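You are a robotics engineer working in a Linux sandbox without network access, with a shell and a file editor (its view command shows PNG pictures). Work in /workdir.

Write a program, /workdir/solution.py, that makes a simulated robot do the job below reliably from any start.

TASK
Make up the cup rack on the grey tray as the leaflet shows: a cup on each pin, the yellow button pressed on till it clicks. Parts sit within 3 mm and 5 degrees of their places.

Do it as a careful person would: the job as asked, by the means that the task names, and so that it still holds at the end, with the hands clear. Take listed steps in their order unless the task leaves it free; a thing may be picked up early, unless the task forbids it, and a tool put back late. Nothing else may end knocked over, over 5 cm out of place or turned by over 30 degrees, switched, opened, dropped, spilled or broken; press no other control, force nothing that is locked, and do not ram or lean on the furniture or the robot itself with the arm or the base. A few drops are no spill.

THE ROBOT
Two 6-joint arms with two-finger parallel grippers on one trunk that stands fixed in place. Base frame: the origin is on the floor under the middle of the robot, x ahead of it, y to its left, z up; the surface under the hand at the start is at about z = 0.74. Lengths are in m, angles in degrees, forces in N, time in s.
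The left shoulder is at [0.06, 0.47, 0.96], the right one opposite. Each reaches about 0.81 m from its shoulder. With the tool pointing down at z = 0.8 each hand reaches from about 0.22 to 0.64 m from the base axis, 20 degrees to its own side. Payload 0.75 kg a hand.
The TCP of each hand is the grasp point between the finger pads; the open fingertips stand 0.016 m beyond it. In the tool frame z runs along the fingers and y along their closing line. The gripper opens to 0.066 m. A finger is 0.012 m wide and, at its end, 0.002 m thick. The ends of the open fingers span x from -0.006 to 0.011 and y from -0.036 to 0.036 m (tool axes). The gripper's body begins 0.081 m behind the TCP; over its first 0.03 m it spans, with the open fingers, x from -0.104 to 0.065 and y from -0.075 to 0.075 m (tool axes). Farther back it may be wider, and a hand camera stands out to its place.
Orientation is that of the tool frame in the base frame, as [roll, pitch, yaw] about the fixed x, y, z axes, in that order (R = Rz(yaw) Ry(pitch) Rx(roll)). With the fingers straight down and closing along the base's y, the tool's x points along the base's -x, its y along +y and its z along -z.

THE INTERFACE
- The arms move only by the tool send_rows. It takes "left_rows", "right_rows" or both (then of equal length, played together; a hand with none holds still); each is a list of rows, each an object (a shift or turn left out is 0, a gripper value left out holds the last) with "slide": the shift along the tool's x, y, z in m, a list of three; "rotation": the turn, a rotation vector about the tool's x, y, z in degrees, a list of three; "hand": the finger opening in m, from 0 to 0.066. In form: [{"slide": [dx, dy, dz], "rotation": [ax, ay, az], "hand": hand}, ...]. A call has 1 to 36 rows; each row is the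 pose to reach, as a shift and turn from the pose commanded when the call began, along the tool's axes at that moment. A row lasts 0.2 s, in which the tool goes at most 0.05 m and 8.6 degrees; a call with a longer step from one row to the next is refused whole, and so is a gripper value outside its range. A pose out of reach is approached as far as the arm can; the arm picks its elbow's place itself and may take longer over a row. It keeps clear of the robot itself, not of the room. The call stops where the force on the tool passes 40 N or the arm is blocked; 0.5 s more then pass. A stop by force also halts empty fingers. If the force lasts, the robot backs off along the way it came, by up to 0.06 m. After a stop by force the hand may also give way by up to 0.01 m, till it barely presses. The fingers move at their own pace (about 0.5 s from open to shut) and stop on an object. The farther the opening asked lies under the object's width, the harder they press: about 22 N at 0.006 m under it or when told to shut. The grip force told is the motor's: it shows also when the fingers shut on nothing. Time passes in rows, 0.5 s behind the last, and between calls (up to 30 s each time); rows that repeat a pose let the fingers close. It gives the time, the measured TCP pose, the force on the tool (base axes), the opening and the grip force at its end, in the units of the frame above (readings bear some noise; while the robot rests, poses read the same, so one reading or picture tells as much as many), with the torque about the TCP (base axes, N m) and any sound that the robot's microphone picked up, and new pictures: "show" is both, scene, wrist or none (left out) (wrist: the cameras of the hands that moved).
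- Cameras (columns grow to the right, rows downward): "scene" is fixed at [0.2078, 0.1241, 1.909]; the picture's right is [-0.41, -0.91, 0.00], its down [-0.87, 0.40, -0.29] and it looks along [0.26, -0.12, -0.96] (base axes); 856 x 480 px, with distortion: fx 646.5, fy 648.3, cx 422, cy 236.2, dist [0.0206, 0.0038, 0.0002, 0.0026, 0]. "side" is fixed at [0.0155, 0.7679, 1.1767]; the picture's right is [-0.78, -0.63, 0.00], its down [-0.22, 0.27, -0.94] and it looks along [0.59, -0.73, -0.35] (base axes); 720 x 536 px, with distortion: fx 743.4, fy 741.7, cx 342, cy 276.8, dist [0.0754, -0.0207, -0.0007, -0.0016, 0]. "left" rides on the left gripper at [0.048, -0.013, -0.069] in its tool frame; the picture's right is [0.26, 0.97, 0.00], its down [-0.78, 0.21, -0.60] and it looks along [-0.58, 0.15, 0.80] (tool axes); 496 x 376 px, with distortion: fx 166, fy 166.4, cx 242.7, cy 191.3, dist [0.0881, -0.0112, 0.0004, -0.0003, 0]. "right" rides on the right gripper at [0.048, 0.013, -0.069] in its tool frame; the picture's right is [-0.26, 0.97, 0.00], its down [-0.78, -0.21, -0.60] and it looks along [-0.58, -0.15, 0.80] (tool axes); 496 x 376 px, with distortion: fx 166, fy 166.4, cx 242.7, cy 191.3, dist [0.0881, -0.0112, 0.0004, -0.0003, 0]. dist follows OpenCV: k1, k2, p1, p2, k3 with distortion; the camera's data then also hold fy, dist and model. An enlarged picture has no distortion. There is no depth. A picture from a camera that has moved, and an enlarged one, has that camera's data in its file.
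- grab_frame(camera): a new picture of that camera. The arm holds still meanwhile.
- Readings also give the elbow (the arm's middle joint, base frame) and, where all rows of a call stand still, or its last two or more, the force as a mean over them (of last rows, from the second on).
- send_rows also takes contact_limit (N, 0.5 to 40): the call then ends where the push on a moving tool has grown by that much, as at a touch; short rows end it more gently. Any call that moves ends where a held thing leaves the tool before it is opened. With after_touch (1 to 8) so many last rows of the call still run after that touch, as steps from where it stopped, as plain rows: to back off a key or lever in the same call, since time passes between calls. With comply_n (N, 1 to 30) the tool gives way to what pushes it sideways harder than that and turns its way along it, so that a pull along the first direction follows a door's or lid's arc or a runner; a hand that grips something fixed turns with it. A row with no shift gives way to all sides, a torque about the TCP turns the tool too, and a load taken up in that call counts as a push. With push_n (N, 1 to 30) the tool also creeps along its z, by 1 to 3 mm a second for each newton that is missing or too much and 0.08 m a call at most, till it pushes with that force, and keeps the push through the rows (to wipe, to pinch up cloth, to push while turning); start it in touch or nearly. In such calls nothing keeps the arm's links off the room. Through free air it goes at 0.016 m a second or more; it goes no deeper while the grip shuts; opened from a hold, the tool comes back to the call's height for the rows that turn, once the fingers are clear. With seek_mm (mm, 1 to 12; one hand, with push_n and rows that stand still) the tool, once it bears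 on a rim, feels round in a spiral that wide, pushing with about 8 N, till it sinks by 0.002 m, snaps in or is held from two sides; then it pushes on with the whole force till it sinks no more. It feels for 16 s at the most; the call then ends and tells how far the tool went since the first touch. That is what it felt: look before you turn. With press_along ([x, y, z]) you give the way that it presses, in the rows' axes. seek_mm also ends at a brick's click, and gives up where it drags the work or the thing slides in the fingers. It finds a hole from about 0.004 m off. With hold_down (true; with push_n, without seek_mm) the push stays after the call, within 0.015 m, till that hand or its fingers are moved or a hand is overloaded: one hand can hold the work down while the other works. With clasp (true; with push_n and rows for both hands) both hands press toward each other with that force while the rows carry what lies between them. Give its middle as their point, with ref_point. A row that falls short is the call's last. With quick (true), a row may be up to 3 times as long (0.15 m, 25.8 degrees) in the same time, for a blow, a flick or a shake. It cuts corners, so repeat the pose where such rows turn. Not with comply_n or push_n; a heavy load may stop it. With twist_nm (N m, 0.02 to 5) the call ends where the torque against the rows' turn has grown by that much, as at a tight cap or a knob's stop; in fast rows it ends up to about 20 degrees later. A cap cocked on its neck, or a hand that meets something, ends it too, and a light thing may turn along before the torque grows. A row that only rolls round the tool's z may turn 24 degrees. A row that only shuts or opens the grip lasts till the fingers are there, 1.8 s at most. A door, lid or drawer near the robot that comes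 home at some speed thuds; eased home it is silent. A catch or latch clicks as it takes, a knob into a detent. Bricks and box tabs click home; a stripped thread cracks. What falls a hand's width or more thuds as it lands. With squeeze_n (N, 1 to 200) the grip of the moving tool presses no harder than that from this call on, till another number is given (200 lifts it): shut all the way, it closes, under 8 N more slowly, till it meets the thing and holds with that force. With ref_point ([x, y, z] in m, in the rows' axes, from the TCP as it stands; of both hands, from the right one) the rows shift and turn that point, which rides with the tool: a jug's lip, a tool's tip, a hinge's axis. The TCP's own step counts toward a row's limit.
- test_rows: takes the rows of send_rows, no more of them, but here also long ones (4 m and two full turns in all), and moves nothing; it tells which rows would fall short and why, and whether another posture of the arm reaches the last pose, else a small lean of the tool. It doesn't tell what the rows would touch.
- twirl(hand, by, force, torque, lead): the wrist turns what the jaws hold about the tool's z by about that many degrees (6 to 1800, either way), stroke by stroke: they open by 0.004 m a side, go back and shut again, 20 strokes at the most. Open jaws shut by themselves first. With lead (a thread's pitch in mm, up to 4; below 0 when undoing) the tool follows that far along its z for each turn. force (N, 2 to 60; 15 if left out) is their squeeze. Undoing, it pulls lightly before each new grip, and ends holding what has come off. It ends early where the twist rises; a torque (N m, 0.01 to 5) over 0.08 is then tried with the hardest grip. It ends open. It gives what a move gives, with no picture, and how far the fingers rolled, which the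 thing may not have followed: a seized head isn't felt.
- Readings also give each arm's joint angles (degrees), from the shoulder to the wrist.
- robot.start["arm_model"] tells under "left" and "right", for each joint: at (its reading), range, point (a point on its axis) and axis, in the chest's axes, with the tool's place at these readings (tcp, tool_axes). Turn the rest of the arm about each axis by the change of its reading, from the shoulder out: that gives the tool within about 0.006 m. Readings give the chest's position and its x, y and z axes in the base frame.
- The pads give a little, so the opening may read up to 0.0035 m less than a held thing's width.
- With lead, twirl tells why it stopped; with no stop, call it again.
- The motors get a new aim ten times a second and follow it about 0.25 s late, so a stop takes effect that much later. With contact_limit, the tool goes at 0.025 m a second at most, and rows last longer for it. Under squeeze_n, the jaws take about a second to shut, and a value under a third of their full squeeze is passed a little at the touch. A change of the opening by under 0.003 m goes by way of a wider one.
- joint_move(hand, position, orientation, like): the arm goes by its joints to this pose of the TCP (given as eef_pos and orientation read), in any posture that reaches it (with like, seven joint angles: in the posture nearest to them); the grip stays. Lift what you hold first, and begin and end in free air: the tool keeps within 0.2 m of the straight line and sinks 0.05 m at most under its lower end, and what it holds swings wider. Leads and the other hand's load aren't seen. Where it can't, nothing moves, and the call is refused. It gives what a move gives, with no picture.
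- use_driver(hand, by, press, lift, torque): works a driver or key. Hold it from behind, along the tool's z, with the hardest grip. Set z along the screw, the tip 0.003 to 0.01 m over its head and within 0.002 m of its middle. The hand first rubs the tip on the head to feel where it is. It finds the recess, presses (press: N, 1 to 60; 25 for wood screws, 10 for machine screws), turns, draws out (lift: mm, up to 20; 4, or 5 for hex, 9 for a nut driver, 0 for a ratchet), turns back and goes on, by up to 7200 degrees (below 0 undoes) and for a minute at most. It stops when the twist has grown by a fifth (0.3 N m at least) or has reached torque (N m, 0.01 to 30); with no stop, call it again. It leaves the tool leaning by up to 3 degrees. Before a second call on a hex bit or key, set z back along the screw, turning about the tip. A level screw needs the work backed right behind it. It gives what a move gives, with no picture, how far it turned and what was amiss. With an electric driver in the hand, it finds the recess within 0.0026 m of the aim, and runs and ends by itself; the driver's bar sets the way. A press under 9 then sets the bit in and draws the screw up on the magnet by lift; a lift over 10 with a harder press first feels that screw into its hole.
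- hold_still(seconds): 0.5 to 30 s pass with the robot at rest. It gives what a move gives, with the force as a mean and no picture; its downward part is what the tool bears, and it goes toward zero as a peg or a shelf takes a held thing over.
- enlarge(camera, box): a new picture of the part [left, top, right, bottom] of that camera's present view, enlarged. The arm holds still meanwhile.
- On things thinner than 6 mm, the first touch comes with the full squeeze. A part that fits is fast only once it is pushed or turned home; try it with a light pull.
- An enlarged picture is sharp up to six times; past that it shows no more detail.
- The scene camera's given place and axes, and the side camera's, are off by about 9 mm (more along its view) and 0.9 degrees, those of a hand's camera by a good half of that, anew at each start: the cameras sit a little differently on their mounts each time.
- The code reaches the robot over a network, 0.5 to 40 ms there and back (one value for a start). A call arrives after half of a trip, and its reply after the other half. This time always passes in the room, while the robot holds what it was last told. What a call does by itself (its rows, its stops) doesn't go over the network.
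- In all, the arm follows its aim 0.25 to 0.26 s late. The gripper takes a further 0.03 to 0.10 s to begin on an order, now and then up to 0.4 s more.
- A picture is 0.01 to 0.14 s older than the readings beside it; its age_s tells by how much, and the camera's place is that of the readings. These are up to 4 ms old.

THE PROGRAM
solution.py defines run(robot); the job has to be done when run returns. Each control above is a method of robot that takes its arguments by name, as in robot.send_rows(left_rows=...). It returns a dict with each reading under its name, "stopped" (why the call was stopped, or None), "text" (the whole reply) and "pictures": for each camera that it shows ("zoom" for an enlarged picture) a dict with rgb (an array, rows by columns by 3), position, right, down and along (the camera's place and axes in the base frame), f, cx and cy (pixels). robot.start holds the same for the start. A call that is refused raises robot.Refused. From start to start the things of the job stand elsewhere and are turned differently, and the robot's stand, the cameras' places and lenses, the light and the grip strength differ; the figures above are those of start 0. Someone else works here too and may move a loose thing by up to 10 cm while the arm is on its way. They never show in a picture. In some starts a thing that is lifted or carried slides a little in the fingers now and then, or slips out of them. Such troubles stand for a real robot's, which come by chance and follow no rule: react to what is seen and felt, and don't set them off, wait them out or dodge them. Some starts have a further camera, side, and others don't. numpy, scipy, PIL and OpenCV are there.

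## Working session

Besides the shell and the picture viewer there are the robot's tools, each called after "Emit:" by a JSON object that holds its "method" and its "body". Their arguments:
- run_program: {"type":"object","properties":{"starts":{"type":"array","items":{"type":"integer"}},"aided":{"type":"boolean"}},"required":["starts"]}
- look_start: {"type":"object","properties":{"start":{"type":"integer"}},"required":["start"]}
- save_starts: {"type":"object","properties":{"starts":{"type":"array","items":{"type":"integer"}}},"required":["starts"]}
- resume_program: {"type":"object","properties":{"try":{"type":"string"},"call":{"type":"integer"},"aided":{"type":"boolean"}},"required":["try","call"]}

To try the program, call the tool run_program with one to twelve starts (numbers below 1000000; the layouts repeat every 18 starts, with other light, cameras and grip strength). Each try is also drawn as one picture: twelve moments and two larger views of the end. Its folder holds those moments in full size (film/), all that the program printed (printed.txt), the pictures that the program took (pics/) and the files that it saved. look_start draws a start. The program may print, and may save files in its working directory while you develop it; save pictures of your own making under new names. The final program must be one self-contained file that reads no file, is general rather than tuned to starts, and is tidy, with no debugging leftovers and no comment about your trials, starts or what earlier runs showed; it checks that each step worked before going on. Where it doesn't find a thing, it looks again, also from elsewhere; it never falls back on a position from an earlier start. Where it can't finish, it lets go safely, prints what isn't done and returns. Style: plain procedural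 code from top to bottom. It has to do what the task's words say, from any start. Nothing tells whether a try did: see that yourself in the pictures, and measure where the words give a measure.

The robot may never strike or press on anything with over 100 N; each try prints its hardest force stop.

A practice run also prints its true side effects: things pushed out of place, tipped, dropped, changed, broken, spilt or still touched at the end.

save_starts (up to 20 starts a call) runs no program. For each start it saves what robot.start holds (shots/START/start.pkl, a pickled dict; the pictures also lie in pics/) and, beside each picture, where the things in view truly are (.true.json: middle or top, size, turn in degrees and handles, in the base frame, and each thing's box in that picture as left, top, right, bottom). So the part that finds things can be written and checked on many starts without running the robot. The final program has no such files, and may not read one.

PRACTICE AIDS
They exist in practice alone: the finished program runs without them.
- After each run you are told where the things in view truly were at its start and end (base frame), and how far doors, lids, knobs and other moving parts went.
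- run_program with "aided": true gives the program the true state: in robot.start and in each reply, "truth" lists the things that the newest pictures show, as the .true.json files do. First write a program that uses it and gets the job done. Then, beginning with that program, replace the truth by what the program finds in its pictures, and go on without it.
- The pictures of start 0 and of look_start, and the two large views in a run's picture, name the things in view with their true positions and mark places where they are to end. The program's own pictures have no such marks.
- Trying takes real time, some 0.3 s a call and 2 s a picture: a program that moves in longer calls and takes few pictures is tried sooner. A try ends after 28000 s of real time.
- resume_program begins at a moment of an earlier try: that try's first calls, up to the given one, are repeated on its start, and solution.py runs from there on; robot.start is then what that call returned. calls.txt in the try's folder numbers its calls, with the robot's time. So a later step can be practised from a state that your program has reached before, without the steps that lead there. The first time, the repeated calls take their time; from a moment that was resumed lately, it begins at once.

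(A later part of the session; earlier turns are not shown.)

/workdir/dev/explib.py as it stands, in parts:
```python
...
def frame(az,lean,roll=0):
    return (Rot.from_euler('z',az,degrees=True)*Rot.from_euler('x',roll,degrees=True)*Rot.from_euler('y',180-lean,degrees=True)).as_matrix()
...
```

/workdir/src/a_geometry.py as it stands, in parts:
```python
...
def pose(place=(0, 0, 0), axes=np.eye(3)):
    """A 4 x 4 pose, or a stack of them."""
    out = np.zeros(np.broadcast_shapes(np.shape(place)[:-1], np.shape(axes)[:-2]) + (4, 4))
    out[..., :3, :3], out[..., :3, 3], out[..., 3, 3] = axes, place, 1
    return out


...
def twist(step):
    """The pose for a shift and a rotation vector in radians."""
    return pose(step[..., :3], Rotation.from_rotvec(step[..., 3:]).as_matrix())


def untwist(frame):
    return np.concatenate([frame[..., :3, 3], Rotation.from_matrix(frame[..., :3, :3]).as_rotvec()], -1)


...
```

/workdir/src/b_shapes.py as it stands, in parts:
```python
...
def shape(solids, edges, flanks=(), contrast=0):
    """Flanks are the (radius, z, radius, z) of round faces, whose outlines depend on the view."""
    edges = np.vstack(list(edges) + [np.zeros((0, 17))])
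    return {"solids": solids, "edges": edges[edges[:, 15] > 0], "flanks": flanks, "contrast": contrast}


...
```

```bash
cd /workdir && cat src/h_handle.py dev/harness.py dev/xlib.py dev/x2.py dev/t6.py dev/build.py dev/dbg.py
```

```text
# ---------------------------------------------------------------- taking and setting down

def corners_of(name, frame=None):
    corners = np.vstack([part["corners"] for part in SHAPES[BODIES[name]["kind"]]["solids"]])
    return carry(where(name) if frame is None else frame, corners)


def miss(hand, goal, point):
    """How far a point of the hand is from where it would be with the hand at the goal."""
    return carry(where(hand), point) - carry(goal, point)


def steer(robot, hand, goal, point, within, height=2 * MM, tries=4):
    """Corrects the hand till a point of it is sideways within that distance of its goal."""
    for _ in range(tries):
        error = miss(hand, goal, point)
        if length(error[:2]) < within and abs(error[2]) < height:
            return True
        glide(robot, hand, raised(goal, error[2] * (abs(error[2]) < height)), 0.012)
    return length(miss(hand, goal, point)[:2]) < within


def upright_like(frame, yaw):
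    return pose(frame[:3, 3], turn("z", yaw))


def holding(hand, kind):
    return abs(READING[hand + "_grip_width"] / MM - PARTS[kind]["width"] - 1) < 6


def see_load(hand, views, wide=False):
    """Finds how the held part lies in the fingers."""
    name = ARMS[hand]["holds"]
    kind = BODIES[name]["kind"]
    spread = slack((6, 1, 6), (4, 12, 4)) if wide else slack((2, 0.6, 2), (1.5, 4, 1.5))
    before = BODIES[name]["pose"]
    share = overall(locate(views, [name], {name: slack_about(name, where(hand) @ pad(kind), spread)}, 0.72)[0])
    if share < 0.5:
        BODIES[name]["pose"] = before
    return share >= 0.5 or not wide and see_load(hand, views, True)


def see_part(robot, hand, name, give):
    """Looks at a standing part with a hand's camera; tells whether it is there."""
    bar = BODIES[name]["kind"] == "bar"
    views = hand_views(robot, hand, None if bar else corners_of(name))
    matches = sight(hand, views, {name: slack((give, give, 0), (0, 0, 0.4 * give * bar))})
    return name in matches and matches[name][1] > 0.5


def approach(robot, plan, opening):
    """Brings the open hand to its planned pose on a part, looking twice; tells whether the part is there."""
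    hand, name, grip = plan["hand"], plan["name"], plan["grip"]
    kind = BODIES[name]["kind"]
    back, middle = stand_off(kind, plan["height"]), pad(kind)[:3, 3]
    attach(name, BODIES[name]["parent"], upright_like(where(name), heading(where(name)[:3, 0]) * (kind == "bar")))
    if not park(robot, HANDS[hand == "left"]) or not travel(robot, hand, where(name) @ grip @ back, opening):
        return False
    if not see_part(robot, hand, name, 4):
        return False
    steer(robot, hand, where(name) @ grip @ twist(0.8 * untwist(back)), middle, 3 * MM, 4 * MM)
    glide(robot, hand, where(name) @ grip @ pose((0, 0, -11 * MM)))
    if not see_part(robot, hand, name, 1.5):
        glide(robot, hand, where(hand) @ back)
        return False
    steer(robot, hand, where(name) @ grip @ pose((0, 0, -6 * MM * ("end" in plan))), middle, 1.3 * MM, 1.5 * MM)
    return True


def pick(robot, plan):
    """Takes a part as planned and lifts it off its place; tells whether it is in the hand."""
    hand, name = plan["hand"], plan["name"]
    kind = BODIES[name]["kind"]
    if not approach(robot, plan, PARTS[kind]["opening"] * MM):
        return False
    resting = where(name)
    set_grip(robot, hand, 0)
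    if holding(hand, kind):
        attach(name, hand)
        ARMS[hand].update(holds=name, bears=PARTS[kind]["weight"])
        start = where(hand)
        for rise in (0.006, 0.016, 0.032):
            glide(robot, hand, raised(start, rise), 0.008)
        if holding(hand, kind):
            return True
        attach(name, None, resting)
        ARMS[hand].update(holds=None, bears=0)
    set_grip(robot, hand, PARTS[kind]["opening"] * MM)
    glide(robot, hand, where(hand) @ stand_off(kind, plan["height"]))
    return False


def slide_bar(robot, plan):
    """Draws the bar over the table with the fingertips in two of its holes."""
    hand = plan["hand"]
    if not approach(robot, plan, OPEN):
        return False
    glide(robot, hand, where("bar") @ plan["grip"], 0.005, free=False)
    ARMS[hand]["bears"] = -4
    glide(robot, hand, where("bar") @ plan["grip"], 0.005, free=False)
    attach("bar", hand)
    glide(robot, hand, plan["end"] @ plan["grip"], 0.008, free=False)
    attach("bar", None, pose((*where("bar")[:2, 3], TABLE), turn("z", heading(where("bar")[:3, 0]))))
    ARMS[hand]["bears"] = 0
    glide(robot, hand, raised(where(hand), 0.015), 0.008, free=False)
    glide(robot, hand, where(hand) @ pose((0, 0, -0.035)))
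    return see_part(robot, hand, "bar", 8)


def seat_pose(seat):
    parent, local = seat
    return local if parent is None else where(parent) @ local


def over_seat(hand, seat, yaw, height):
    """The hand's pose that has its load upright at a height over a seat."""
    load = BODIES[ARMS[hand]["holds"]]
    frame = seat_pose(seat)
    return raised(frame if load["kind"] == "bar" else upright_like(frame, yaw), height) @ inverse(load["pose"])


def height_over(name, seat):
    return where(name)[2, 3] - seat_pose(seat)[2, 3]


def look_over(robot, hand, seat, depth):
    """Finds the held part in the hand and the hand over the seat."""
    name = ARMS[hand]["holds"]
    around = carry(seat_pose(seat), [(x, y, depth) for x in (-0.03, 0.03) for y in (-0.03, 0.03)])
    views = hand_views(robot, hand, None if BODIES[name]["kind"] == "bar" else np.vstack([around, where(name)[:3, 3]]))
    return see_load(hand, views) and bool(sight(hand, views))


def lower(robot, hand, seat, yaw, depth, within):
    """Brings the held part down into or onto its seat; tells whether it went in."""
    name = ARMS[hand]["holds"]
    for attempt in range(6):
        for height, allowed in ((12 * MM, 3 * within), (4 * MM, within)):
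            if not holding(hand, BODIES[name]["kind"]):
                return False
            look_over(robot, hand, seat, depth)
            steer(robot, hand, over_seat(hand, seat, yaw, depth + height), BODIES[name]["pose"][:3, 3], allowed,
                  max(height / 3, 2 * MM), 5)
        entry = max(depth - 11 * MM, -3 * MM)
        glide(robot, hand, over_seat(hand, seat, yaw, entry), 0.005, free=False)
        if height_over(name, seat) < max(depth - 5 * MM, 3 * MM):
            glide(robot, hand, over_seat(hand, seat, yaw, -3 * MM), 0.012, free=False)
            return True
        glide(robot, hand, over_seat(hand, seat, yaw, depth + 12 * MM), 0.008)
    return False


def let_go(robot, hand, seat, height):
    """Opens the fingers and backs off; the part is taken to lie at its seat."""
    name = ARMS[hand]["holds"]
    kind = BODIES[name]["kind"]
    if kind == "bar":
        ARMS[hand]["bears"] = 0
        glide(robot, hand, where(hand), 0.008, free=False)
    set_grip(robot, hand, (PARTS[kind]["opening"] - 3) * MM)
    ARMS[hand].update(holds=None, bears=0)
    attach(name, seat[0], seat_pose(seat))
    glide(robot, hand, where(hand) @ stand_off(kind, height), 0.012)


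def put(robot, plan, seat, depth, within):
    hand, name = plan["hand"], plan["name"]
    yaw = heading(where(name)[:3, 0]) + plan["turn"]
    see_load(hand, hand_views(robot, hand))
    if not travel(robot, hand, over_seat(hand, seat, yaw, depth + 20 * MM)):
        return False
    return lower(robot, hand, seat, yaw, depth, within)



# ======== development harness (not part of the final program)
import pickle as _pk, time as _tm, copy as _cp, os as _os, traceback as _tb
np.set_printoptions(precision=1,suppress=True,linewidth=220)
_T=open('trace.txt','w'); _S=[]; _N={'pic':0,'loc':0,'call':0}; _os.makedirs('ov',exist_ok=True); _t0=_tm.time()
def say(*a): print('[%d c%d %.0fs]'%(_N['loc'],_N['call'],_tm.time()-_t0),*a,file=_T,flush=True)
def _six(T): s=untwist(T); return np.r_[s[:3]*1e3,np.degrees(s[3:])]
def _overlay(view,names,s=1.5):
    im=np.clip(view['image'][:,:,::-1]*1.5,0,255).astype('u1'); im=cv2.resize(im,None,fx=s,fy=s,interpolation=cv2.INTER_CUBIC); im=cv2.copyMakeBorder(im,0,max(0,570-len(im)),0,0,0)[:570]
    for n in names:
        rows=samples(view,n)
        if not len(rows): continue
        _,px,nr,sg=in_image(view,inverse(where(view['camera']))@where(n),rows); off,cl=find_edges(view,px,nr,sg,1.5)
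        for p,o,c in zip(px,off,cl):
            x,y=np.round((p+.5)*s-.5).astype(int); im[max(y,0):y+2,max(x,0):x+2]=(0,255,0) if c>.2 and abs(o)<1 else (0,200,255) if c>.2 else (0,0,255)
    return im
_mv=make_view
def make_view(picture,camera):
    v=_mv(picture,camera); _N['pic']+=1; v['id']=_N['pic']
    _pk.dump((dict(picture,rgb=cv2.imencode('.png',picture['rgb'])[1]),camera),open('ov/p%03d.pkl'%v['id'],'wb')); return v
_loc=locate
def locate(views,names,free,*a,**k):
    _N['loc']+=1; _S.append((_N['loc'],_cp.deepcopy(BODIES),_cp.deepcopy(ARMS),[v['id'] for v in views],names,free,a,k)); b=next(iter(free)); P=BODIES[b]['pose']
    m,left=_loc(views,names,free,*a,**k)
    say('  locate',b,'%.2f'%overall(m),'step',_six(inverse(P)@BODIES[b]['pose']),'sd',np.sqrt(np.diag(left))*np.r_[[1e3]*3,[57.3]*3],' '.join('%s:%d/%.1f'%(n,*q) for n,q in m.items()))
    cv2.imwrite('ov/%03d.jpg'%_N['loc'],np.hstack([_overlay(v,names,1.5 if v['size'][0]<600 else 1) for v in views[:3]]),[1,88])
    return m,left
class _Robot:
    def __init__(s,r): s._r=r
    def __getattr__(s,n):
        f=getattr(s._r,n)
        if n in('start','Refused'): return f
        def call(**k):
            r=f(**k); _N['call']+=1
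            if n not in('grab_frame','enlarge'):
                h=k.get('hand') or ('left' if 'left_rows' in k else 'right'); opt={a:b for a,b in k.items() if a[-4:]!='rows'}
                if n=='send_rows': opt['n']=len(k[h+'_rows'])
                extra=[l for l in r['text'].split('\n') if l.split(':')[0] not in r and l.strip()]
                say('   ',n,h[0],opt,'t%.0f'%r['time'],np.array(r[h+'_eef_pos'])*1e3,'F',r[h+'_wrist_force'],'w%.1f'%(r[h+'_grip_width']*1e3),r[h+'_grip_force'],r['stopped'] or '',{a:b for a,b in r.items() if a not in s._r.start and 'mean force' not in a and 'allow a turn' not in a and 'stop' not in a} or '',extra or '')
            return r
        return call
_F=[]; _fo=follow
def follow(robot,hand,path,*a,**k):
    arm=ARMS[hand]; b=(arm['joints'],arm['way'],arm['lag']); r=_fo(robot,hand,path,*a,**k); G=true_pose(hand,path[-1]); P=BODIES[arm['holds']]['pose'][:3,3] if arm['holds'] else np.zeros(3)
    _F.append((hand,b,path[-1],arm['joints'],arm_joints(hand,arm['aim']),arm['way'],arm['holds'],k.get('free',True),r,arm['bears'],READING[hand+'_wrist_force']))
    say('      err',(carry(where(hand),P)-carry(G,P))*1e3,'dq',(arm['joints']-path[-1])*10,'q',arm['joints'].round(0),'way',arm['way'].astype(int)); return r
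_run=run
def run(robot):
    try: _run(_Robot(robot))
    except Exception: say(_tb.format_exc()); raise
    finally: _pk.dump(_S,open('states.pkl','wb')); _pk.dump((BODIES,ARMS,_F),open('end.pkl','wb'))
PAD=np.array([3.4,0,8])*MM
def from_truth(robot):
    k=0; seen=set()
    for t in robot.start['truth']:
        kind={'rack bar':'bar','mandrel pin':'pin','trimmed cup':'cup','lot button':'button','grey set-up tray':'tray'}.get(t['name'])
        if kind and tuple(t['centre']) not in seen:
            seen.add(tuple(t['centre'])); k=len(named(kind))+1; add_body(kind+(str(k) if kind in('pin','cup') else ''),kind,pose([*t['centre'][:2],t['foot_top_z'][0]],turn('z',wrapped(2*(t['yaw']+90))/2)))
def grip_pose0(point,az,lean,roll=0): return pose(point,tool_axes(az,lean,roll))@pose(-PAD)
def begin(robot):
    set_up_arms(robot); from_truth(robot)
    for h in HANDS:
        v=make_view(robot.start['pictures'][h],h+' camera'); fit_camera_to_fingers(v,h); sight(h,[v],enough=.9,count=4,tries=12000)
def go(robot,h,T,pace=.04,**k):
    r=glide(robot,h,T,pace,**k); e=inverse(T)@where(h); say('go err',(where(h)-T)[:3,3]*1e3,_six(e)[3:],'q',ARMS[h]['joints'],'lag',ARMS[h]['lag']*10); return r
def held_fit(h,views,name,pivot=8):
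    return locate(views,[name],{name:slack_about(name,where(h)@pose(PAD),slack((3,1,3),(1.5,pivot,1.5)))})[0]
def show(p): say('PLAN',{k:v for k,v in p.items() if k not in('grip','end')},'lean %.0f'%np.degrees(np.arccos(-p['grip'][2,2])) if 'grip' in p else '')
def check(robot,h,name,seat):
    v=hand_views(robot,h,None if name=='bar' else corners_of(name)); sight(h,v,{name:slack((1.5,1.5,4),(1,1,.5))}); say('CHECK',name,_six(inverse(seat_pose(seat))@where(name))); attach(name,seat[0],seat_pose(seat))
def run(robot):
    begin(robot)
    P=np.array([where(n)[:3,3] for n in named('pin')]); R=where('pin1')[:3,:3]; L=P@R; c=R@((L.min(0)+L.max(0))/2); add_body('block','block',pose([*c[:2],.74],R@turn('z',90*(np.ptp(L[:,0])>np.ptp(L[:,1])))))
    add_body('stand','stand',pose([0,0,.74])); add_body('leaflet','leaflet',pose(where('tray')[:3,3]+(.235,0,0)))
    seat=('tray',pose((0,0,.02))); p=plan_bar(where('bar'),seat_pose(seat),*bar_grips(),.035); show(p)
    if p['cost']>4.5:
        q=plan_slide(seat_pose(seat),p['cost']-1.5)
        if 'end' in q:
            show(q); say('slid',slide_bar(robot,q),_six(inverse(q['end'])@where('bar'))); p=plan_bar(where('bar'),seat_pose(seat),*bar_grips(),.035); show(p)
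    h=p['hand']
    if not pick(robot,p): return say('no pick')
    say('lifted',_six(inverse(p['grip'])@inverse(BODIES['bar']['pose'])))
    ok=put(robot,p,seat,.022,1.5*MM); say('put',ok,_six(inverse(p['grip'])@inverse(BODIES['bar']['pose'])))
    let_go(robot,h,seat,10); check(robot,h,'bar',seat)
    for y in (-140,-70):
        seat=('bar',pose((0,y*MM,MM))); p=min([plan_round(n,seat_pose(seat)[:3,3],.037) for n in named('pin') if not BODIES[n]['parent']],key=lambda p:p['cost']); show(p); h=p['hand']
        if not pick(robot,p): return say('no pick')
        ok=put(robot,p,seat,.017,.7*MM); say('put',ok,height_over(p['name'],seat)*1e3); let_go(robot,h,seat,p['height']); check(robot,h,p['name'],seat)
    seat=(p['name'],pose((0,0,.058))); p=min([plan_round(n,seat_pose(seat)[:3,3],.105) for n in named('cup')],key=lambda p:p['cost']); show(p); h=p['hand']
    if not pick(robot,p): return say('no pick')
    ok=put(robot,p,seat,.085,1.5*MM); say('put',ok,height_over(p['name'],seat)*1e3); let_go(robot,h,seat,p['height']); check(robot,h,p['name'],seat)
    seat=('tray',pose(np.r_[STUD,18]*MM)); p=plan_round('button',seat_pose(seat)[:3,3],.03); show(p); h=p['hand']
    if not pick(robot,p): return say('no pick')
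    ok=put(robot,p,seat,.009,.7*MM); say('put',ok,height_over(p['name'],seat)*1e3)
    G=shifted(where(h),(seat_pose(seat)-where('button'))[:3,3])
    for d in (0,8,16,24,32,40,50,60):
        glide(robot,h,raised(G,-d*MM),.005,free=False); say('push',d,(where('button')-seat_pose(seat))[:3,3]*1e3,READING[h+'_wrist_force'])
        if 'click' in READING['text']: say(READING['text']); break
    glide(robot,h,G,.008,free=False); let_go(robot,h,seat,10); check(robot,h,'button',seat)
from dbg import *
import json,time,types
g=load('g'); globals().update({k:v for k,v in g.items() if k!='__name__'})
def world(s):
    BODIES.clear(); ARMS.clear(); st=pickle.load(open(f'/workdir/shots/{s}/start.pkl','rb')); set_up_arms(types.SimpleNamespace(start=st))
    T={}
    for f in glob.glob(f'/workdir/shots/{s}/pics/*.true.json'):
        for t in json.load(open(f))['things']: T[(t['name'],tuple(t['centre']))]=t
    if s==7: T[0]={'name':'grey set-up tray','centre':[.488,-.09],'foot_top_z':[.74],'yaw':-90}
    for t in T.values():
        kind={'rack bar':'bar','mandrel pin':'pin','trimmed cup':'cup','lot button':'button','grey set-up tray':'tray'}.get(t['name'])
        if kind: add_body(kind+(str(len(named(kind))+1) if kind in('pin','cup') else ''),kind,pose([*t['centre'][:2],t['foot_top_z'][0]],turn('z',wrapped(2*(t['yaw']+90))/2)))
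    P=np.array([where(n)[:3,3] for n in named('pin')]); R=where('pin1')[:3,:3]; L=P@R; c=R@((L.min(0)+L.max(0))/2); add_body('block','block',pose([*c[:2],.74],R@turn('z',90*(np.ptp(L[:,0])>np.ptp(L[:,1])))))
    add_body('stand','stand',pose([0,0,.74])); add_body('leaflet','leaflet',pose(where('tray')[:3,3]+(.235,0,0)))
if __name__=='__main__':
  for s in range(18):
    world(s); t=time.time(); G=raised(where('tray'),.02); p=plan_bar(where('bar'),G,*bar_grips(),.035)
    def d(p):
        if 'grip' not in p: return 'none'
        z=p['grip'][:3,2]; y=p['grip'][:3,1]
        return '%s cost %.1f lean %.0f misalign %.0f'%(p['hand'],p['cost'],np.degrees(np.arccos(-z[2])),np.degrees(np.arccos(abs(y[0]))))
    out='centre: '+d(p)
    if p['cost']>4.5:
        q=plan_slide(G,p['cost']-1.5); out+=' | slide '+d(q)
        if 'end' in q: e=untwist(inverse(where('bar'))@q['end']); out+=' hook y %.0f by %s %.0f then '%(q['grip'][1,3]*1e3,e[:2]*1e3,np.degrees(e[5]))+d(plan_bar(q['end'],G,*bar_grips(),.035))
    print(s,where('bar')[:2,3],out,'%.1fs'%(time.time()-t))
import sys,glob,os
# usage: build.py [upto] [extra files...]
upto=sys.argv[1] if len(sys.argv)>1 else 'z'
s=''.join(open(f).read() for f in sorted(glob.glob('/workdir/src/*.py')) if os.path.basename(f)[0]<=upto)
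for f in sys.argv[2:]: s+='\n'+open(f).read()
open('/workdir/solution.py','w').write(s.rstrip()+'\n'); compile(s,'solution.py','exec'); print(len(s.splitlines()),'lines')
import numpy as np, cv2, glob, pickle, sys, os
np.set_printoptions(precision=2,suppress=True,linewidth=200)
def load(upto='z'):
    g={'__name__':'sol'}
    for f in sorted(glob.glob('/workdir/src/*.py')):
        if os.path.basename(f)[0]<=upto: exec(compile(open(f).read(),f,'exec'),g)
    return g
def overlay(g,view,names,s=2,reach=1.5,gain=1.5):
    im=np.clip(view['image'][:,:,::-1]*gain,0,255).astype('u1'); im=cv2.resize(im,None,fx=s,fy=s,interpolation=cv2.INTER_CUBIC)
    for n in names:
        rows=g['samples'](view,n)
        if not len(rows): continue
        _,px,nr,sg=g['in_image'](view,g['inverse'](g['where'](view['camera']))@g['where'](n),rows)
        off,cl=g['find_edges'](view,px,nr,sg,reach)
        for p,o,c in zip(px,off,cl):
            col=(0,255,0) if c>.2 and abs(o)<1 else (0,200,255) if c>.2 else (0,0,255)
            x,y=np.round((p+.5)*s-.5).astype(int); im[max(y,0):y+(2 if s>1 else 1),max(x,0):x+(2 if s>1 else 1)]=col
    return im
```

```bash
cd /workdir && python3 - <<'E'
import re
p='src/a_geometry.py'; s=open(p).read()
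s=s.replace('''    return pose(step[..., :3], Rotation.from_rotvec(step[..., 3:]).as_matrix())''','''    axes = Rotation.from_rotvec(step[..., 3:].reshape(-1, 3)).as_matrix()
    return pose(step[..., :3], axes.reshape(step.shape[:-1] + (3, 3)))''')
s=s.replace('''    return np.concatenate([frame[..., :3, 3], Rotation.from_matrix(frame[..., :3, :3]).as_rotvec()], -1)''','''    turns = Rotation.from_matrix(frame[..., :3, :3].reshape(-1, 3, 3)).as_rotvec()
    return np.concatenate([frame[..., :3, 3], turns.reshape(frame.shape[:-2] + (3,))], -1)''')
open(p,'w').write(s)
E
cd dev && time python3 t6.py
```

```text
0 [0.62 0.09] centre: left cost 8.2 lean 36 misalign 9 | slide left cost 3.8 lean 28 misalign 90 hook y 35 by [-16.  50.] 8 then left cost 2.4 lean 28 misalign 0 1.1s
1 [ 0.63 -0.21] centre: right cost 2.1 lean 20 misalign 4 0.0s
2 [0.64 0.19] centre: left cost 6.5 lean 22 misalign 9 | slide left cost 2.0 lean 22 misalign 90 hook y 35 by [-32.  75.] 0 then left cost 1.3 lean 20 misalign 0 1.1s
3 [ 0.66 -0.1 ] centre: none | slide right cost 4.4 lean 28 misalign 90 hook y -105 by [-56. -25.] 0 then right cost 3.8 lean 28 misalign 4 1.0s
4 [0.3  0.05] centre: right cost 0.7 lean 20 misalign 0 0.0s
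5 [0.62 0.07] centre: none | slide left cost 3.5 lean 22 misalign 90 hook y 105 by [-32. 125.] 4 then left cost 2.1 lean 28 misalign 0 1.1s
6 [ 0.67 -0.14] centre: none | slide right cost 12.8 lean 28 misalign 90 hook y -105 by [-24.  -0.] 4 then right cost 11.9 lean 31 misalign 13 0.8s
7 [ 0.62 -0.09] centre: right cost 6.0 lean 35 misalign 6 | slide right cost 3.6 lean 22 misalign 90 hook y -105 by [  8. -50.] -0 then right cost 3.0 lean 28 misalign 4 1.1s
8 [0.64 0.25] centre: left cost 3.0 lean 20 misalign 4 0.0s
9 [0.62 0.07] centre: none | slide left cost 4.1 lean 28 misalign 90 hook y 35 by [-32. 125.] 4 then left cost 2.6 lean 20 misalign 4 1.1s
10 [ 0.63 -0.15] centre: right cost 4.8 lean 35 misalign 4 | slide right cost 2.0 lean 15 misalign 90 hook y -105 by [   0. -100.] -0 then right cost 1.1 lean 20 misalign 0 1.2s
11 [ 0.65 -0.09] centre: none | slide right cost 4.5 lean 34 misalign 90 hook y -35 by [-40. -75.] 0 then right cost 3.4 lean 28 misalign 4 1.4s
12 [0.66 0.23] centre: left cost 7.2 lean 30 misalign 9 | slide left cost 2.1 lean 22 misalign 90 hook y 35 by [-56.  25.] 4 then left cost 1.3 lean 20 misalign 0 1.2s
13 [ 0.65 -0.12] centre: none | slide right cost 4.3 lean 34 misalign 90 hook y -35 by [-48. -25.] -8 then right cost 2.6 lean 28 misalign 0 1.0s
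14 [0.64 0.18] centre: left cost 5.0 lean 29 misalign 6 | slide left cost 1.8 lean 22 misalign 90 hook y 35 by [-24.  75.] 0 then left cost 1.1 lean 20 misalign 0 1.0s
15 [ 0.63 -0.08] centre: none | slide right cost 2.7 lean 34 misalign 90 hook y -35 by [ -16. -150.] -0 then right cost 1.4 lean 20 misalign 0 1.0s
16 [ 0.61 -0.08] centre: right cost 12.2 lean 31 misalign 13 | slide right cost 3.0 lean 28 misalign 90 hook y -35 by [ -16. -125.] 0 then right cost 1.7 lean 20 misalign 0 1.3s
17 [0.69 0.19] centre: none | slide left cost 6.6 lean 28 misalign 90 hook y 105 by [-32.  25.] 4 then left cost 5.5 lean 29 misalign 8 1.1s
real	0m17.285s
user	0m24.629s
sys	0m0.895s
```

View /workdir/start0/pics/000_scene.png

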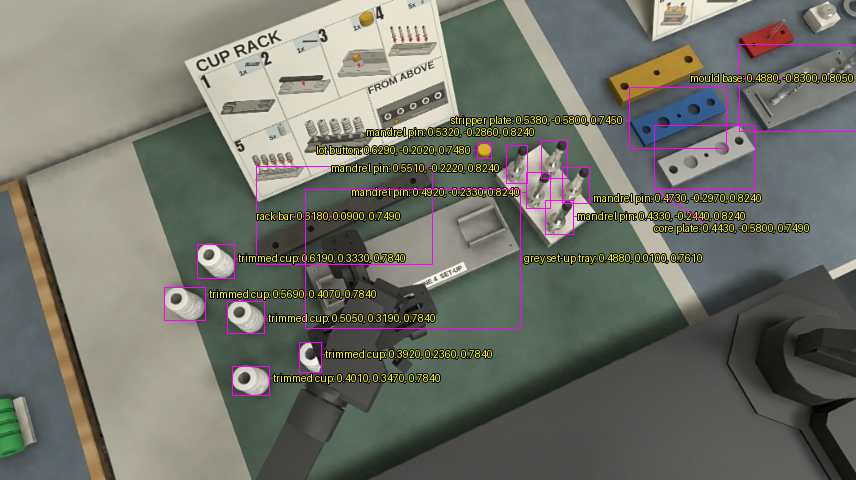

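```bash
cd /workdir && python3 dev/build.py h dev/xlib.py dev/x2.py dev/harness.py
```

```text
1324 lines
```

Emit:
{"method": "run_program", "body": {"starts": [4,8,5], "aided": true}}

```text
start 4: the program ran to its end; ended at 46 s after 28 calls; force stops 0; side effects: none; picture: runs/011_start4/film.png
truly, at the start (base frame, m): rack bar middle [0.305, 0.052, 0.749], turned 103.0 degrees; mandrel pin middle [0.51, -0.319, 0.824], turned -74.0 degrees; trimmed cup middle [0.685, 0.372, 0.784], turned -50.0 degrees; mandrel pin middle [0.567, -0.302, 0.824], turned -74.0 degrees; trimmed cup middle [0.438, 0.199, 0.784], turned 63.0 degrees; mandrel pin middle [0.625, -0.286, 0.824], turned -74.0 degrees; trimmed cup middle [0.588, 0.365, 0.784], turned 115.0 degrees; mandrel pin middle [0.555, -0.368, 0.824], turned -74.0 degrees; trimmed cup middle [0.405, 0.351, 0.784], turned 168.0 degrees; mandrel pin middle [0.613, -0.352, 0.824], turned -74.0 degrees; trimmed cup middle [0.545, 0.263, 0.784], turned -152.0 degrees; lot button middle [0.331, -0.301, 0.748], turned 87.0 degrees; grey set-up tray middle [0.488, -0.04, 0.761], turned -90.0 degrees; core plate middle [0.443, -0.63, 0.749], turned -90.0 degrees; mould base middle [0.488, -0.88, 0.805], turned -90.0 degrees; stripper plate middle [0.538, -0.63, 0.745], turned -90.0 degrees
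truly, at the end (base frame, m): rack bar middle [0.489, -0.04, 0.769], turned 90.0 degrees; mandrel pin middle [0.51, -0.319, 0.824], turned -74.0 degrees; trimmed cup middle [0.685, 0.372, 0.784], turned -50.0 degrees; mandrel pin middle [0.567, -0.302, 0.824], turned -74.0 degrees; trimmed cup middle [0.438, 0.199, 0.784], turned 63.0 degrees; mandrel pin middle [0.625, -0.286, 0.824], turned -74.0 degrees; trimmed cup middle [0.588, 0.365, 0.784], turned 115.0 degrees; mandrel pin middle [0.555, -0.368, 0.824], turned -74.0 degrees; trimmed cup middle [0.405, 0.351, 0.784], turned 168.0 degrees; mandrel pin middle [0.613, -0.352, 0.824], turned -74.0 degrees; trimmed cup middle [0.545, 0.263, 0.784], turned -152.0 degrees; lot button middle [0.331, -0.301, 0.748], turned 87.0 degrees; pin block middle [0.576, -0.331, 0.755], turned -74.0 degrees; grey set-up tray middle [0.488, -0.04, 0.761], turned -90.0 degrees; stripper plate middle [0.538, -0.63, 0.745], turned -90.0 degrees; core plate middle [0.443, -0.63, 0.749], turned -90.0 degrees
truly, parts that move: brown mailer right front ear turns from 90 (shut) to 0 (open) degrees: -0 at the start, -0 to -0 on the way, -0 at the end

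start 8: the program ran to its end; ended at 190 s after 147 calls; force stops 4, the hardest at 40 N; side effects: none; picture: runs/011_start8/film.png
truly, at the start (base frame, m): rack bar middle [0.641, 0.253, 0.749], turned 90.0 degrees; mandrel pin middle [0.395, -0.239, 0.824], turned -95.0 degrees; trimmed cup middle [0.495, 0.378, 0.784], turned -179.0 degrees; mandrel pin middle [0.455, -0.244, 0.824], turned -95.0 degrees; trimmed cup middle [0.426, 0.369, 0.784], turned -106.0 degrees; mandrel pin middle [0.515, -0.249, 0.824], turned -95.0 degrees; trimmed cup middle [0.318, -0.027, 0.784], turned 116.0 degrees; mandrel pin middle [0.42, -0.301, 0.824], turned -95.0 degrees; trimmed cup middle [0.631, 0.02, 0.784], turned -136.0 degrees; mandrel pin middle [0.48, -0.306, 0.824], turned -95.0 degrees; trimmed cup middle [0.339, 0.29, 0.784], turned -125.0 degrees; lot button middle [0.674, -0.173, 0.748], turned 61.0 degrees; pin block middle [0.452, -0.274, 0.755], turned -95.0 degrees; grey set-up tray middle [0.488, 0.01, 0.761], turned -90.0 degrees
truly, at the end (base frame, m): rack bar middle [0.633, 0.256, 0.749], turned 89.0 degrees; mandrel pin middle [0.487, -0.059, 0.827], turned -64.0 degrees; trimmed cup middle [0.495, 0.378, 0.784], turned -179.0 degrees; mandrel pin middle [0.455, -0.244, 0.824], turned -95.0 degrees; trimmed cup middle [0.426, 0.369, 0.784], turned -106.0 degrees; mandrel pin middle [0.515, -0.249, 0.824], turned -95.0 degrees; trimmed cup middle [0.488, -0.059, 0.858], turned 103.0 degrees; mandrel pin middle [0.485, -0.129, 0.831], turned -80.0 degrees; trimmed cup middle [0.631, 0.02, 0.784], turned -136.0 degrees; mandrel pin middle [0.48, -0.306, 0.824], turned -95.0 degrees; trimmed cup middle [0.339, 0.29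, 0.784], turned -125.0 degrees; lot button middle [0.434, 0.117, 0.767], turned 52.0 degrees; grey set-up tray middle [0.483, 0.013, 0.761], turned -88.0 degrees; pin block middle [0.452, -0.274, 0.755], turned -95.0 degrees; leaflet middle [0.816, 0.024, 0.873], turned -91.0 degrees; brown mailer right front ear middle [0.376, 0.925, 0.741], turned to -0.0 degrees (shut 90.0, open 0.0)
truly, parts that move: brown mailer right front ear turns from 90 (shut) to 0 (open) degrees: -0 at the start, -0 to -0 on the way, -0 at the end

start 5: the program ran to its end; ended at 233 s after 164 calls; force stops 3, the hardest at 40 N; side effects: none; picture: runs/011_start5/film.png
truly, at the start (base frame, m): rack bar middle [0.625, 0.072, 0.749], turned -92.0 degrees; mandrel pin middle [0.507, -0.23, 0.824], turned -121.0 degrees; trimmed cup middle [0.664, 0.358, 0.784], turned -37.0 degrees; mandrel pin middle [0.558, -0.261, 0.824], turned -121.0 degrees; trimmed cup middle [0.58, 0.426, 0.784], turned -80.0 degrees; mandrel pin middle [0.609, -0.292, 0.824], turned -121.0 degrees; trimmed cup middle [0.451, 0.327, 0.784], turned -86.0 degrees; mandrel pin middle [0.501, -0.296, 0.824], turned -121.0 degrees; trimmed cup middle [0.527, 0.329, 0.784], turned -174.0 degrees; mandrel pin middle [0.552, -0.328, 0.824], turned -121.0 degrees; trimmed cup middle [0.307, 0.366, 0.784], turned 175.0 degrees; lot button middle [0.383, -0.173, 0.748], turned -121.0 degrees; pin block middle [0.542, -0.287, 0.755], turned -121.0 degrees; grey set-up tray middle [0.488, 0.01, 0.761], turned -90.0 degrees
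truly, at the end (base frame, m): rack bar middle [0.58, 0.189, 0.749], turned -91.0 degrees; mandrel pin middle [0.507, -0.23, 0.824], turned -121.0 degrees; trimmed cup middle [0.482, -0.061, 0.858], turned -75.0 degrees; mandrel pin middle [0.558, -0.261, 0.824], turned -121.0 degrees; trimmed cup middle [0.58, 0.426, 0.784], turned -80.0 degrees; mandrel pin middle [0.609, -0.292, 0.824], turned -121.0 degrees; trimmed cup middle [0.451, 0.327, 0.784], turned -86.0 degrees; mandrel pin middle [0.485, -0.129, 0.831], turned -103.0 degrees; trimmed cup middle [0.527, 0.329, 0.784], turned -174.0 degrees; mandrel pin middle [0.481, -0.059, 0.827], turned -72.0 degrees; trimmed cup middle [0.307, 0.366, 0.784], turned 175.0 degrees; lot button middle [0.43, 0.115, 0.767], turned -35.0 degrees; grey set-up tray middle [0.481, 0.011, 0.761], turned -88.0 degrees; leaflet middle [0.802, -0.004, 0.873], turned -84.0 degrees; pin block middle [0.542, -0.287, 0.755], turned -121.0 degrees; brown mailer right front ear middle [0.376, 0.925, 0.741], turned to -0.0 degrees (shut 90.0, open 0.0)
truly, parts that move: brown mailer right front ear turns from 90 (shut) to 0 (open) degrees: -0 at the start, -0 to -0 on the way, -0 at the end
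```

```bash
cd /workdir && cut -c1-260 runs/011_start4/trace.txt; ls runs/011_start4
```

```text
[1 c0 1s]   locate left camera 0.94 step [ 1.6 -2.3 -2.  -0.1  0.1 -0.2] sd [0.6 0.4 0.4 0.3 0.3 0.1] left+:65/0.9 left-:73/1.0
[2 c0 1s]   locate left 0.84 step [-2.8  2.4  0.8 -0.8  1.3  1.3] sd [1.7 1.7 0.8 0.2 0.3 0.1] bar:225/0.9 cup1:9/0.6 cup2:37/0.9 cup4:49/0.8 cup5:25/0.8 tray:191/0.8
[3 c0 2s]   locate right camera 0.86 step [-1.4 -3.5 -8.6  0.   0.1  0. ] sd [0.7 0.5 0.5 0.3 0.4 0.2] right+:62/1.0 right-:58/0.8
[4 c0 2s]   locate right 0.66 step [ 3.6  9.1 -0.2 -1.1 -0.1 -2.4] sd [15.2 11.4  8.2  1.2  1.6  2.2] pin1:25/0.7
[4 c0 2s] PLAN {'cost': np.float64(0.7427171829894288), 'hand': 'right', 'name': 'bar', 'height': 10, 'turn': 0} lean 20
[4 c1 10s]     send_rows l {'n': 30} t9 [ 144.4  771.3 1066.5] F [3.1, 6.1, 4.5] w66.0 0.0   
[4 c1 10s]       err [ 1.  -0.5 -3.8] dq [  4.4   5.    1.8 -10.    1.6   5.9] q [ 75. -16. 106.  -1.  79.   1.] way [ 1 -1  1  1 -1  1]
[4 c2 16s]     send_rows r {'n': 32} t16 [318.   23.9 793.7] F [1.3, -0.7, 2.5] w56.1 0.0   
[4 c2 16s]       err [  3.   -7.2 -14.2] dq [ -2.5  11.3   4.8 -14.5  -5.4   8.3] q [ 58.  44.  77.  17.  47. -52.] way [ 1  1  1  1 -1  1]
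[5 c3 19s]   locate right 0.83 step [-1.5 -7.9  2.1  2.1 -1.6  5.2] sd [0.9 0.7 0.5 0.2 0.2 0.3] bar:199/0.9 cup4:28/0.5 tray:83/0.8
[5 c4 20s]     send_rows r {'n': 5} t17 [307.2  28.9 795.8] F [-5.6, -9.4, 1.4] w56.1 0.2   
[5 c4 20s]       err [-0.1 -4.1 -4.9] dq [-2.2  2.9  3.7 -1.4  1.7 -1.7] q [ 59.  45.  75.  17.  51. -58.] way [ 1  1 -1  1  1 -1]
[5 c5 21s]     send_rows r {'n': 3} t19 [307.5  33.2 798.9] F [1.0, -0.4, -5.5] w56.1 0.0   
[5 c5 21s]       err [ 0.5  0.2 -1.8] dq [ 0.5  2.9 -2.3 -3.3 -0.2  3. ] q [ 59.  45.  74.  17.  50. -57.] way [ 1 -1 -1  1 -1  1]
[5 c6 23s]     send_rows r {'n': 5} t20 [305.5  39.4 775.4] F [-4.5, -9.0, 3.0] w56.1 0.1   
[5 c6 23s]       err [ 1.2 -2.3 -0.8] dq [-0.6 -2.2  5.5 -5.4 -4.7 -0.4] q [ 60.  48.  73.  17.  48. -57.] way [ 1  1 -1  1 -1 -1]
[6 c7 24s]   locate right 0.80 step [ 0.4  1.   0.5 -0.1  0.1  0.1] sd [0.9 0.7 0.4 0.2 0.2 0.2] bar:212/0.9 cup4:19/0.5 tray:51/0.6
[6 c8 24s]     send_rows r {'n': 3} t21 [305.2  46.2 766. ] F [-5.2, -10.8, 3.6] w56.1 0.1   
[6 c8 24s]       err [ 0.9  0.2 -0.3] dq [-1.6  1.6 -1.9  3.9  0.9 -6. ] q [ 60.  50.  71.  19.  48. -58.] way [ 1  1 -1  1 -1 -1]
[6 c9 27s]     send_rows r {'n': 2} t22 [305.2  46.4 766. ] F [-2.3, -6.0, 4.8] w40.0 32.8   
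[6 c10 30s]     send_rows r {'n': 7} t24 [304.4  47.5 775.3] F [5.3, 6.8, -12.1] w40.0 32.7   
[6 c10 30s]       err [-0.9  1.3  3.2] dq [ 1.2 -2.9 -1.  -0.1  2.7  2.8] q [ 60.  49.  71.  18.  49. -58.] way [ 1 -1 -1 -1  1  1]
[6 c11 31s]     send_rows r {'n': 3} t26 [304.5  47.6 783. ] F [7.4, 14.0, -12.2] w40.0 32.7   
[6 c11 31s]       err [-0.8  1.4  0.8] dq [ 1.6 -0.7 -0.1  0.1 -1.7  1. ] q [ 60.  48.  71.  18.  49. -57.] way [-1 -1  1 -1  1  1]
[6 c12 34s]     send_rows r {'n': 5} t27 [303.7  46.7 798. ] F [2.4, 2.9, -12.4] w40.0 32.8   
[6 c12 34s]       err [-1.9  0.7 -0.3] dq [ 1.2 -0.3  1.8  3.6 -1.2 -4.6] q [ 60.  46.  71.  18.  51. -57.] way [-1 -1 -1 -1  1  1]
[6 c12 34s] lifted [-0.1 -1.   0.3 -0.1 -0.2 -0.3]
[7 c13 35s]   locate bar 0.91 step [ 0.8  0.5  0.3  0.4  0.1 -0. ] sd [0.2 0.2 0.2 0.1 0.9 0.1] bar:192/0.9
[7 c14 41s]     send_rows r {'n': 14} t31 [493.  -44.3 839.5] F [-13.1, -10.0, -4.9] w40.0 33.1   
[7 c14 41s]       err [ 1.4  0.8 11.6] dq [  0.1 -10.6  -1.7  -1.8   5.1   0.4] q [ 40.  52.  51.  15.  66. -58.] way [-1  1 -1  1 -1 -1]
[8 c15 43s]   locate bar 0.79 step [ 0.   0.3 -0.1 -0.   0.1  0. ] sd [0.3 0.6 0.3 0.2 1.1 0.1] bar:194/0.8
[9 c15 43s]   locate right 0.66 step [-1.1 -3.1  2.6  0.3  0.2  0.8] sd [0.7 0.6 1.4 0.3 0.3 0.2] cup1:16/0.5 cup2:18/0.3 cup3:26/0.3 cup4:4/0.7 cup5:34/0.3 tray:107/1.0
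[9 c16 45s]     send_rows r {'n': 3} t32 [490.2 -44.1 826.8] F [1.1, 1.4, -2.2] w40.0 32.7   
[9 c16 45s]       err [1.6 3.2 5.2] dq [ 1.3  0.  -9.6  0.   4.6  1.2] q [ 40.  53.  52.  16.  64. -60.] way [-1  1  1  1 -1 -1]
[9 c17 47s]     send_rows r {'n': 2} t33 [487.7 -46.5 820. ] F [3.7, 3.9, -4.0] w40.0 33.4   
[9 c17 47s]       err [-1.3  0.6 -1.5] dq [ 1.  -1.1  5.5  1.9 -5.  -3.7] q [ 40.  53.  54.  16.  63. -60.] way [-1  1  1  1 -1 -1]
[10 c18 48s]   locate bar 0.87 step [ 0.  -0.2 -0.   0.1 -0.1  0. ] sd [0.2 0.2 0.2 0.1 1.  0.1] bar:193/0.9
[11 c18 48s]   locate right 0.69 step [ 0.1 -1.3 -2.4  0.4  0.2 -0.2] sd [0.6 0.4 0.4 0.3 0.2 0.1] cup1:12/0.6 cup2:27/0.3 cup3:26/0.3 cup4:7/0.4 cup5:37/0.3 tray:151/1.0
[11 c19 50s]     send_rows r {'n': 2} t34 [487.4 -46.2 811.9] F [-14.5, -12.1, -3.2] w40.0 33.2   
[11 c19 50s]       err [-0.3 -0.3  0.7] dq [ 0.5 -2.6  3.6 -1.4 -2.2  1.6] q [ 40.  53.  54.  17.  63. -60.] way [-1  1 -1  1 -1  1]
[11 c20 52s]     send_rows r {'n': 5} t36 [487.9 -44.9 797. ] F [-12.9, -10.4, -3.8] w40.0 33.1   
[11 c20 52s]       err [0.3 0.9 0.9] dq [ 0.1 -0.3 -0.8  1.5 -0.4 -0.2] q [ 40.  55.  54.  17.  62. -61.] way [-1  1 -1  1 -1 -1]
[11 c21 54s]     send_rows r {'n': 3} t37 [487.7 -45.1 784.9] F [-7.2, -4.2, 1.2] w40.0 32.9   
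[11 c21 54s]       err [-0.   0.5  2.9] dq [ 0.1 -3.3  1.   0.9  0.7  0.6] q [ 40.  56.  54.  17.  60. -61.] way [-1  1  1  1 -1 -1]
[11 c21 54s] put True [ 0.2 -0.2  0.3 -0.   0.2 -0.3]
[11 c22 56s]     send_rows r {'n': 4} t38 [488.1 -44.9 784.9] F [-2.5, -1.0, 10.5] w40.0 33.2   
[11 c22 56s]       err [0.5 0.2 0. ] dq [-0.2  0.2 -0.2  0.7 -1.  -1.5] q [ 40.  56.  54.  17.  60. -62.] way [-1  1  1  1 -1 -1]
[11 c23 58s]     send_rows r {'n': 2} t39 [485.8 -47.9 774.6] F [1.3, 0.9, 2.8] w53.0 0.0   
[11 c24 59s]     send_rows r {'n': 7} t41 [485.5 -66.9 806.3] F [12.8, 9.3, -5.6] w53.0 0.0   
[11 c24 59s]       err [ -2.4  -3.4 -12.1] dq [-1.5 11.8 -0.1 -0.   3.2 -2.3] q [ 38.  52.  57.  17.  63. -62.] way [-1 -1  1 -1  1 -1]
[12 c25 60s]   locate right 0.81 step [ 0.4 -2.  -0.2  0.3  0.1  0.1] sd [0.9 0.3 0.4 0.2 0.1 0.1] bar:199/0.9 cup1:22/0.5 cup2:45/0.3 cup3:15/0.5 cup4:17/0.6 cup5:26/0.6 tray:196/0.9
[12 c25 60s] CHECK bar [ 0.4  0.4 -0.4  0.1 -0.  -0.1]
[12 c25 61s] PLAN {'cost': np.float64(0.04327473513510692), 'hand': 'right', 'name': 'pin1', 'height': 100, 'turn': np.float64(15.577123398673212)} lean 20
[12 c26 64s]     send_rows r {'n': 19} t46 [ 507.5 -326.6  949. ] F [-0.1, 1.3, 3.7] w36.0 0.0   
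[12 c26 64s]       err [1.8 3.5 5.1] dq [ 4.  -3.8 -2.7 -0.8 -3.3  6.4] q [17. 12. 99.  1. 49. -5.] way [-1  1  1  1 -1 -1]
[13 c28 66s]   locate right 0.26 step [-0.7 -7.7  2.9  0.4  1.2  0.5] sd [0.8 0.7 0.5 0.2 0.2 0.1] bar:164/0.3 pin1:405/0.2 pin2:136/0.4 pin3:78/0.2 pin4:304/0.3 pin5:162/0.2 tray:200/0.2 block:309/0.4
[13 c28 66s] no pick
calls.txt
end.pkl
film
film.png
ov
pics
printed.txt
solution.py
states.pkl
trace.txt
```

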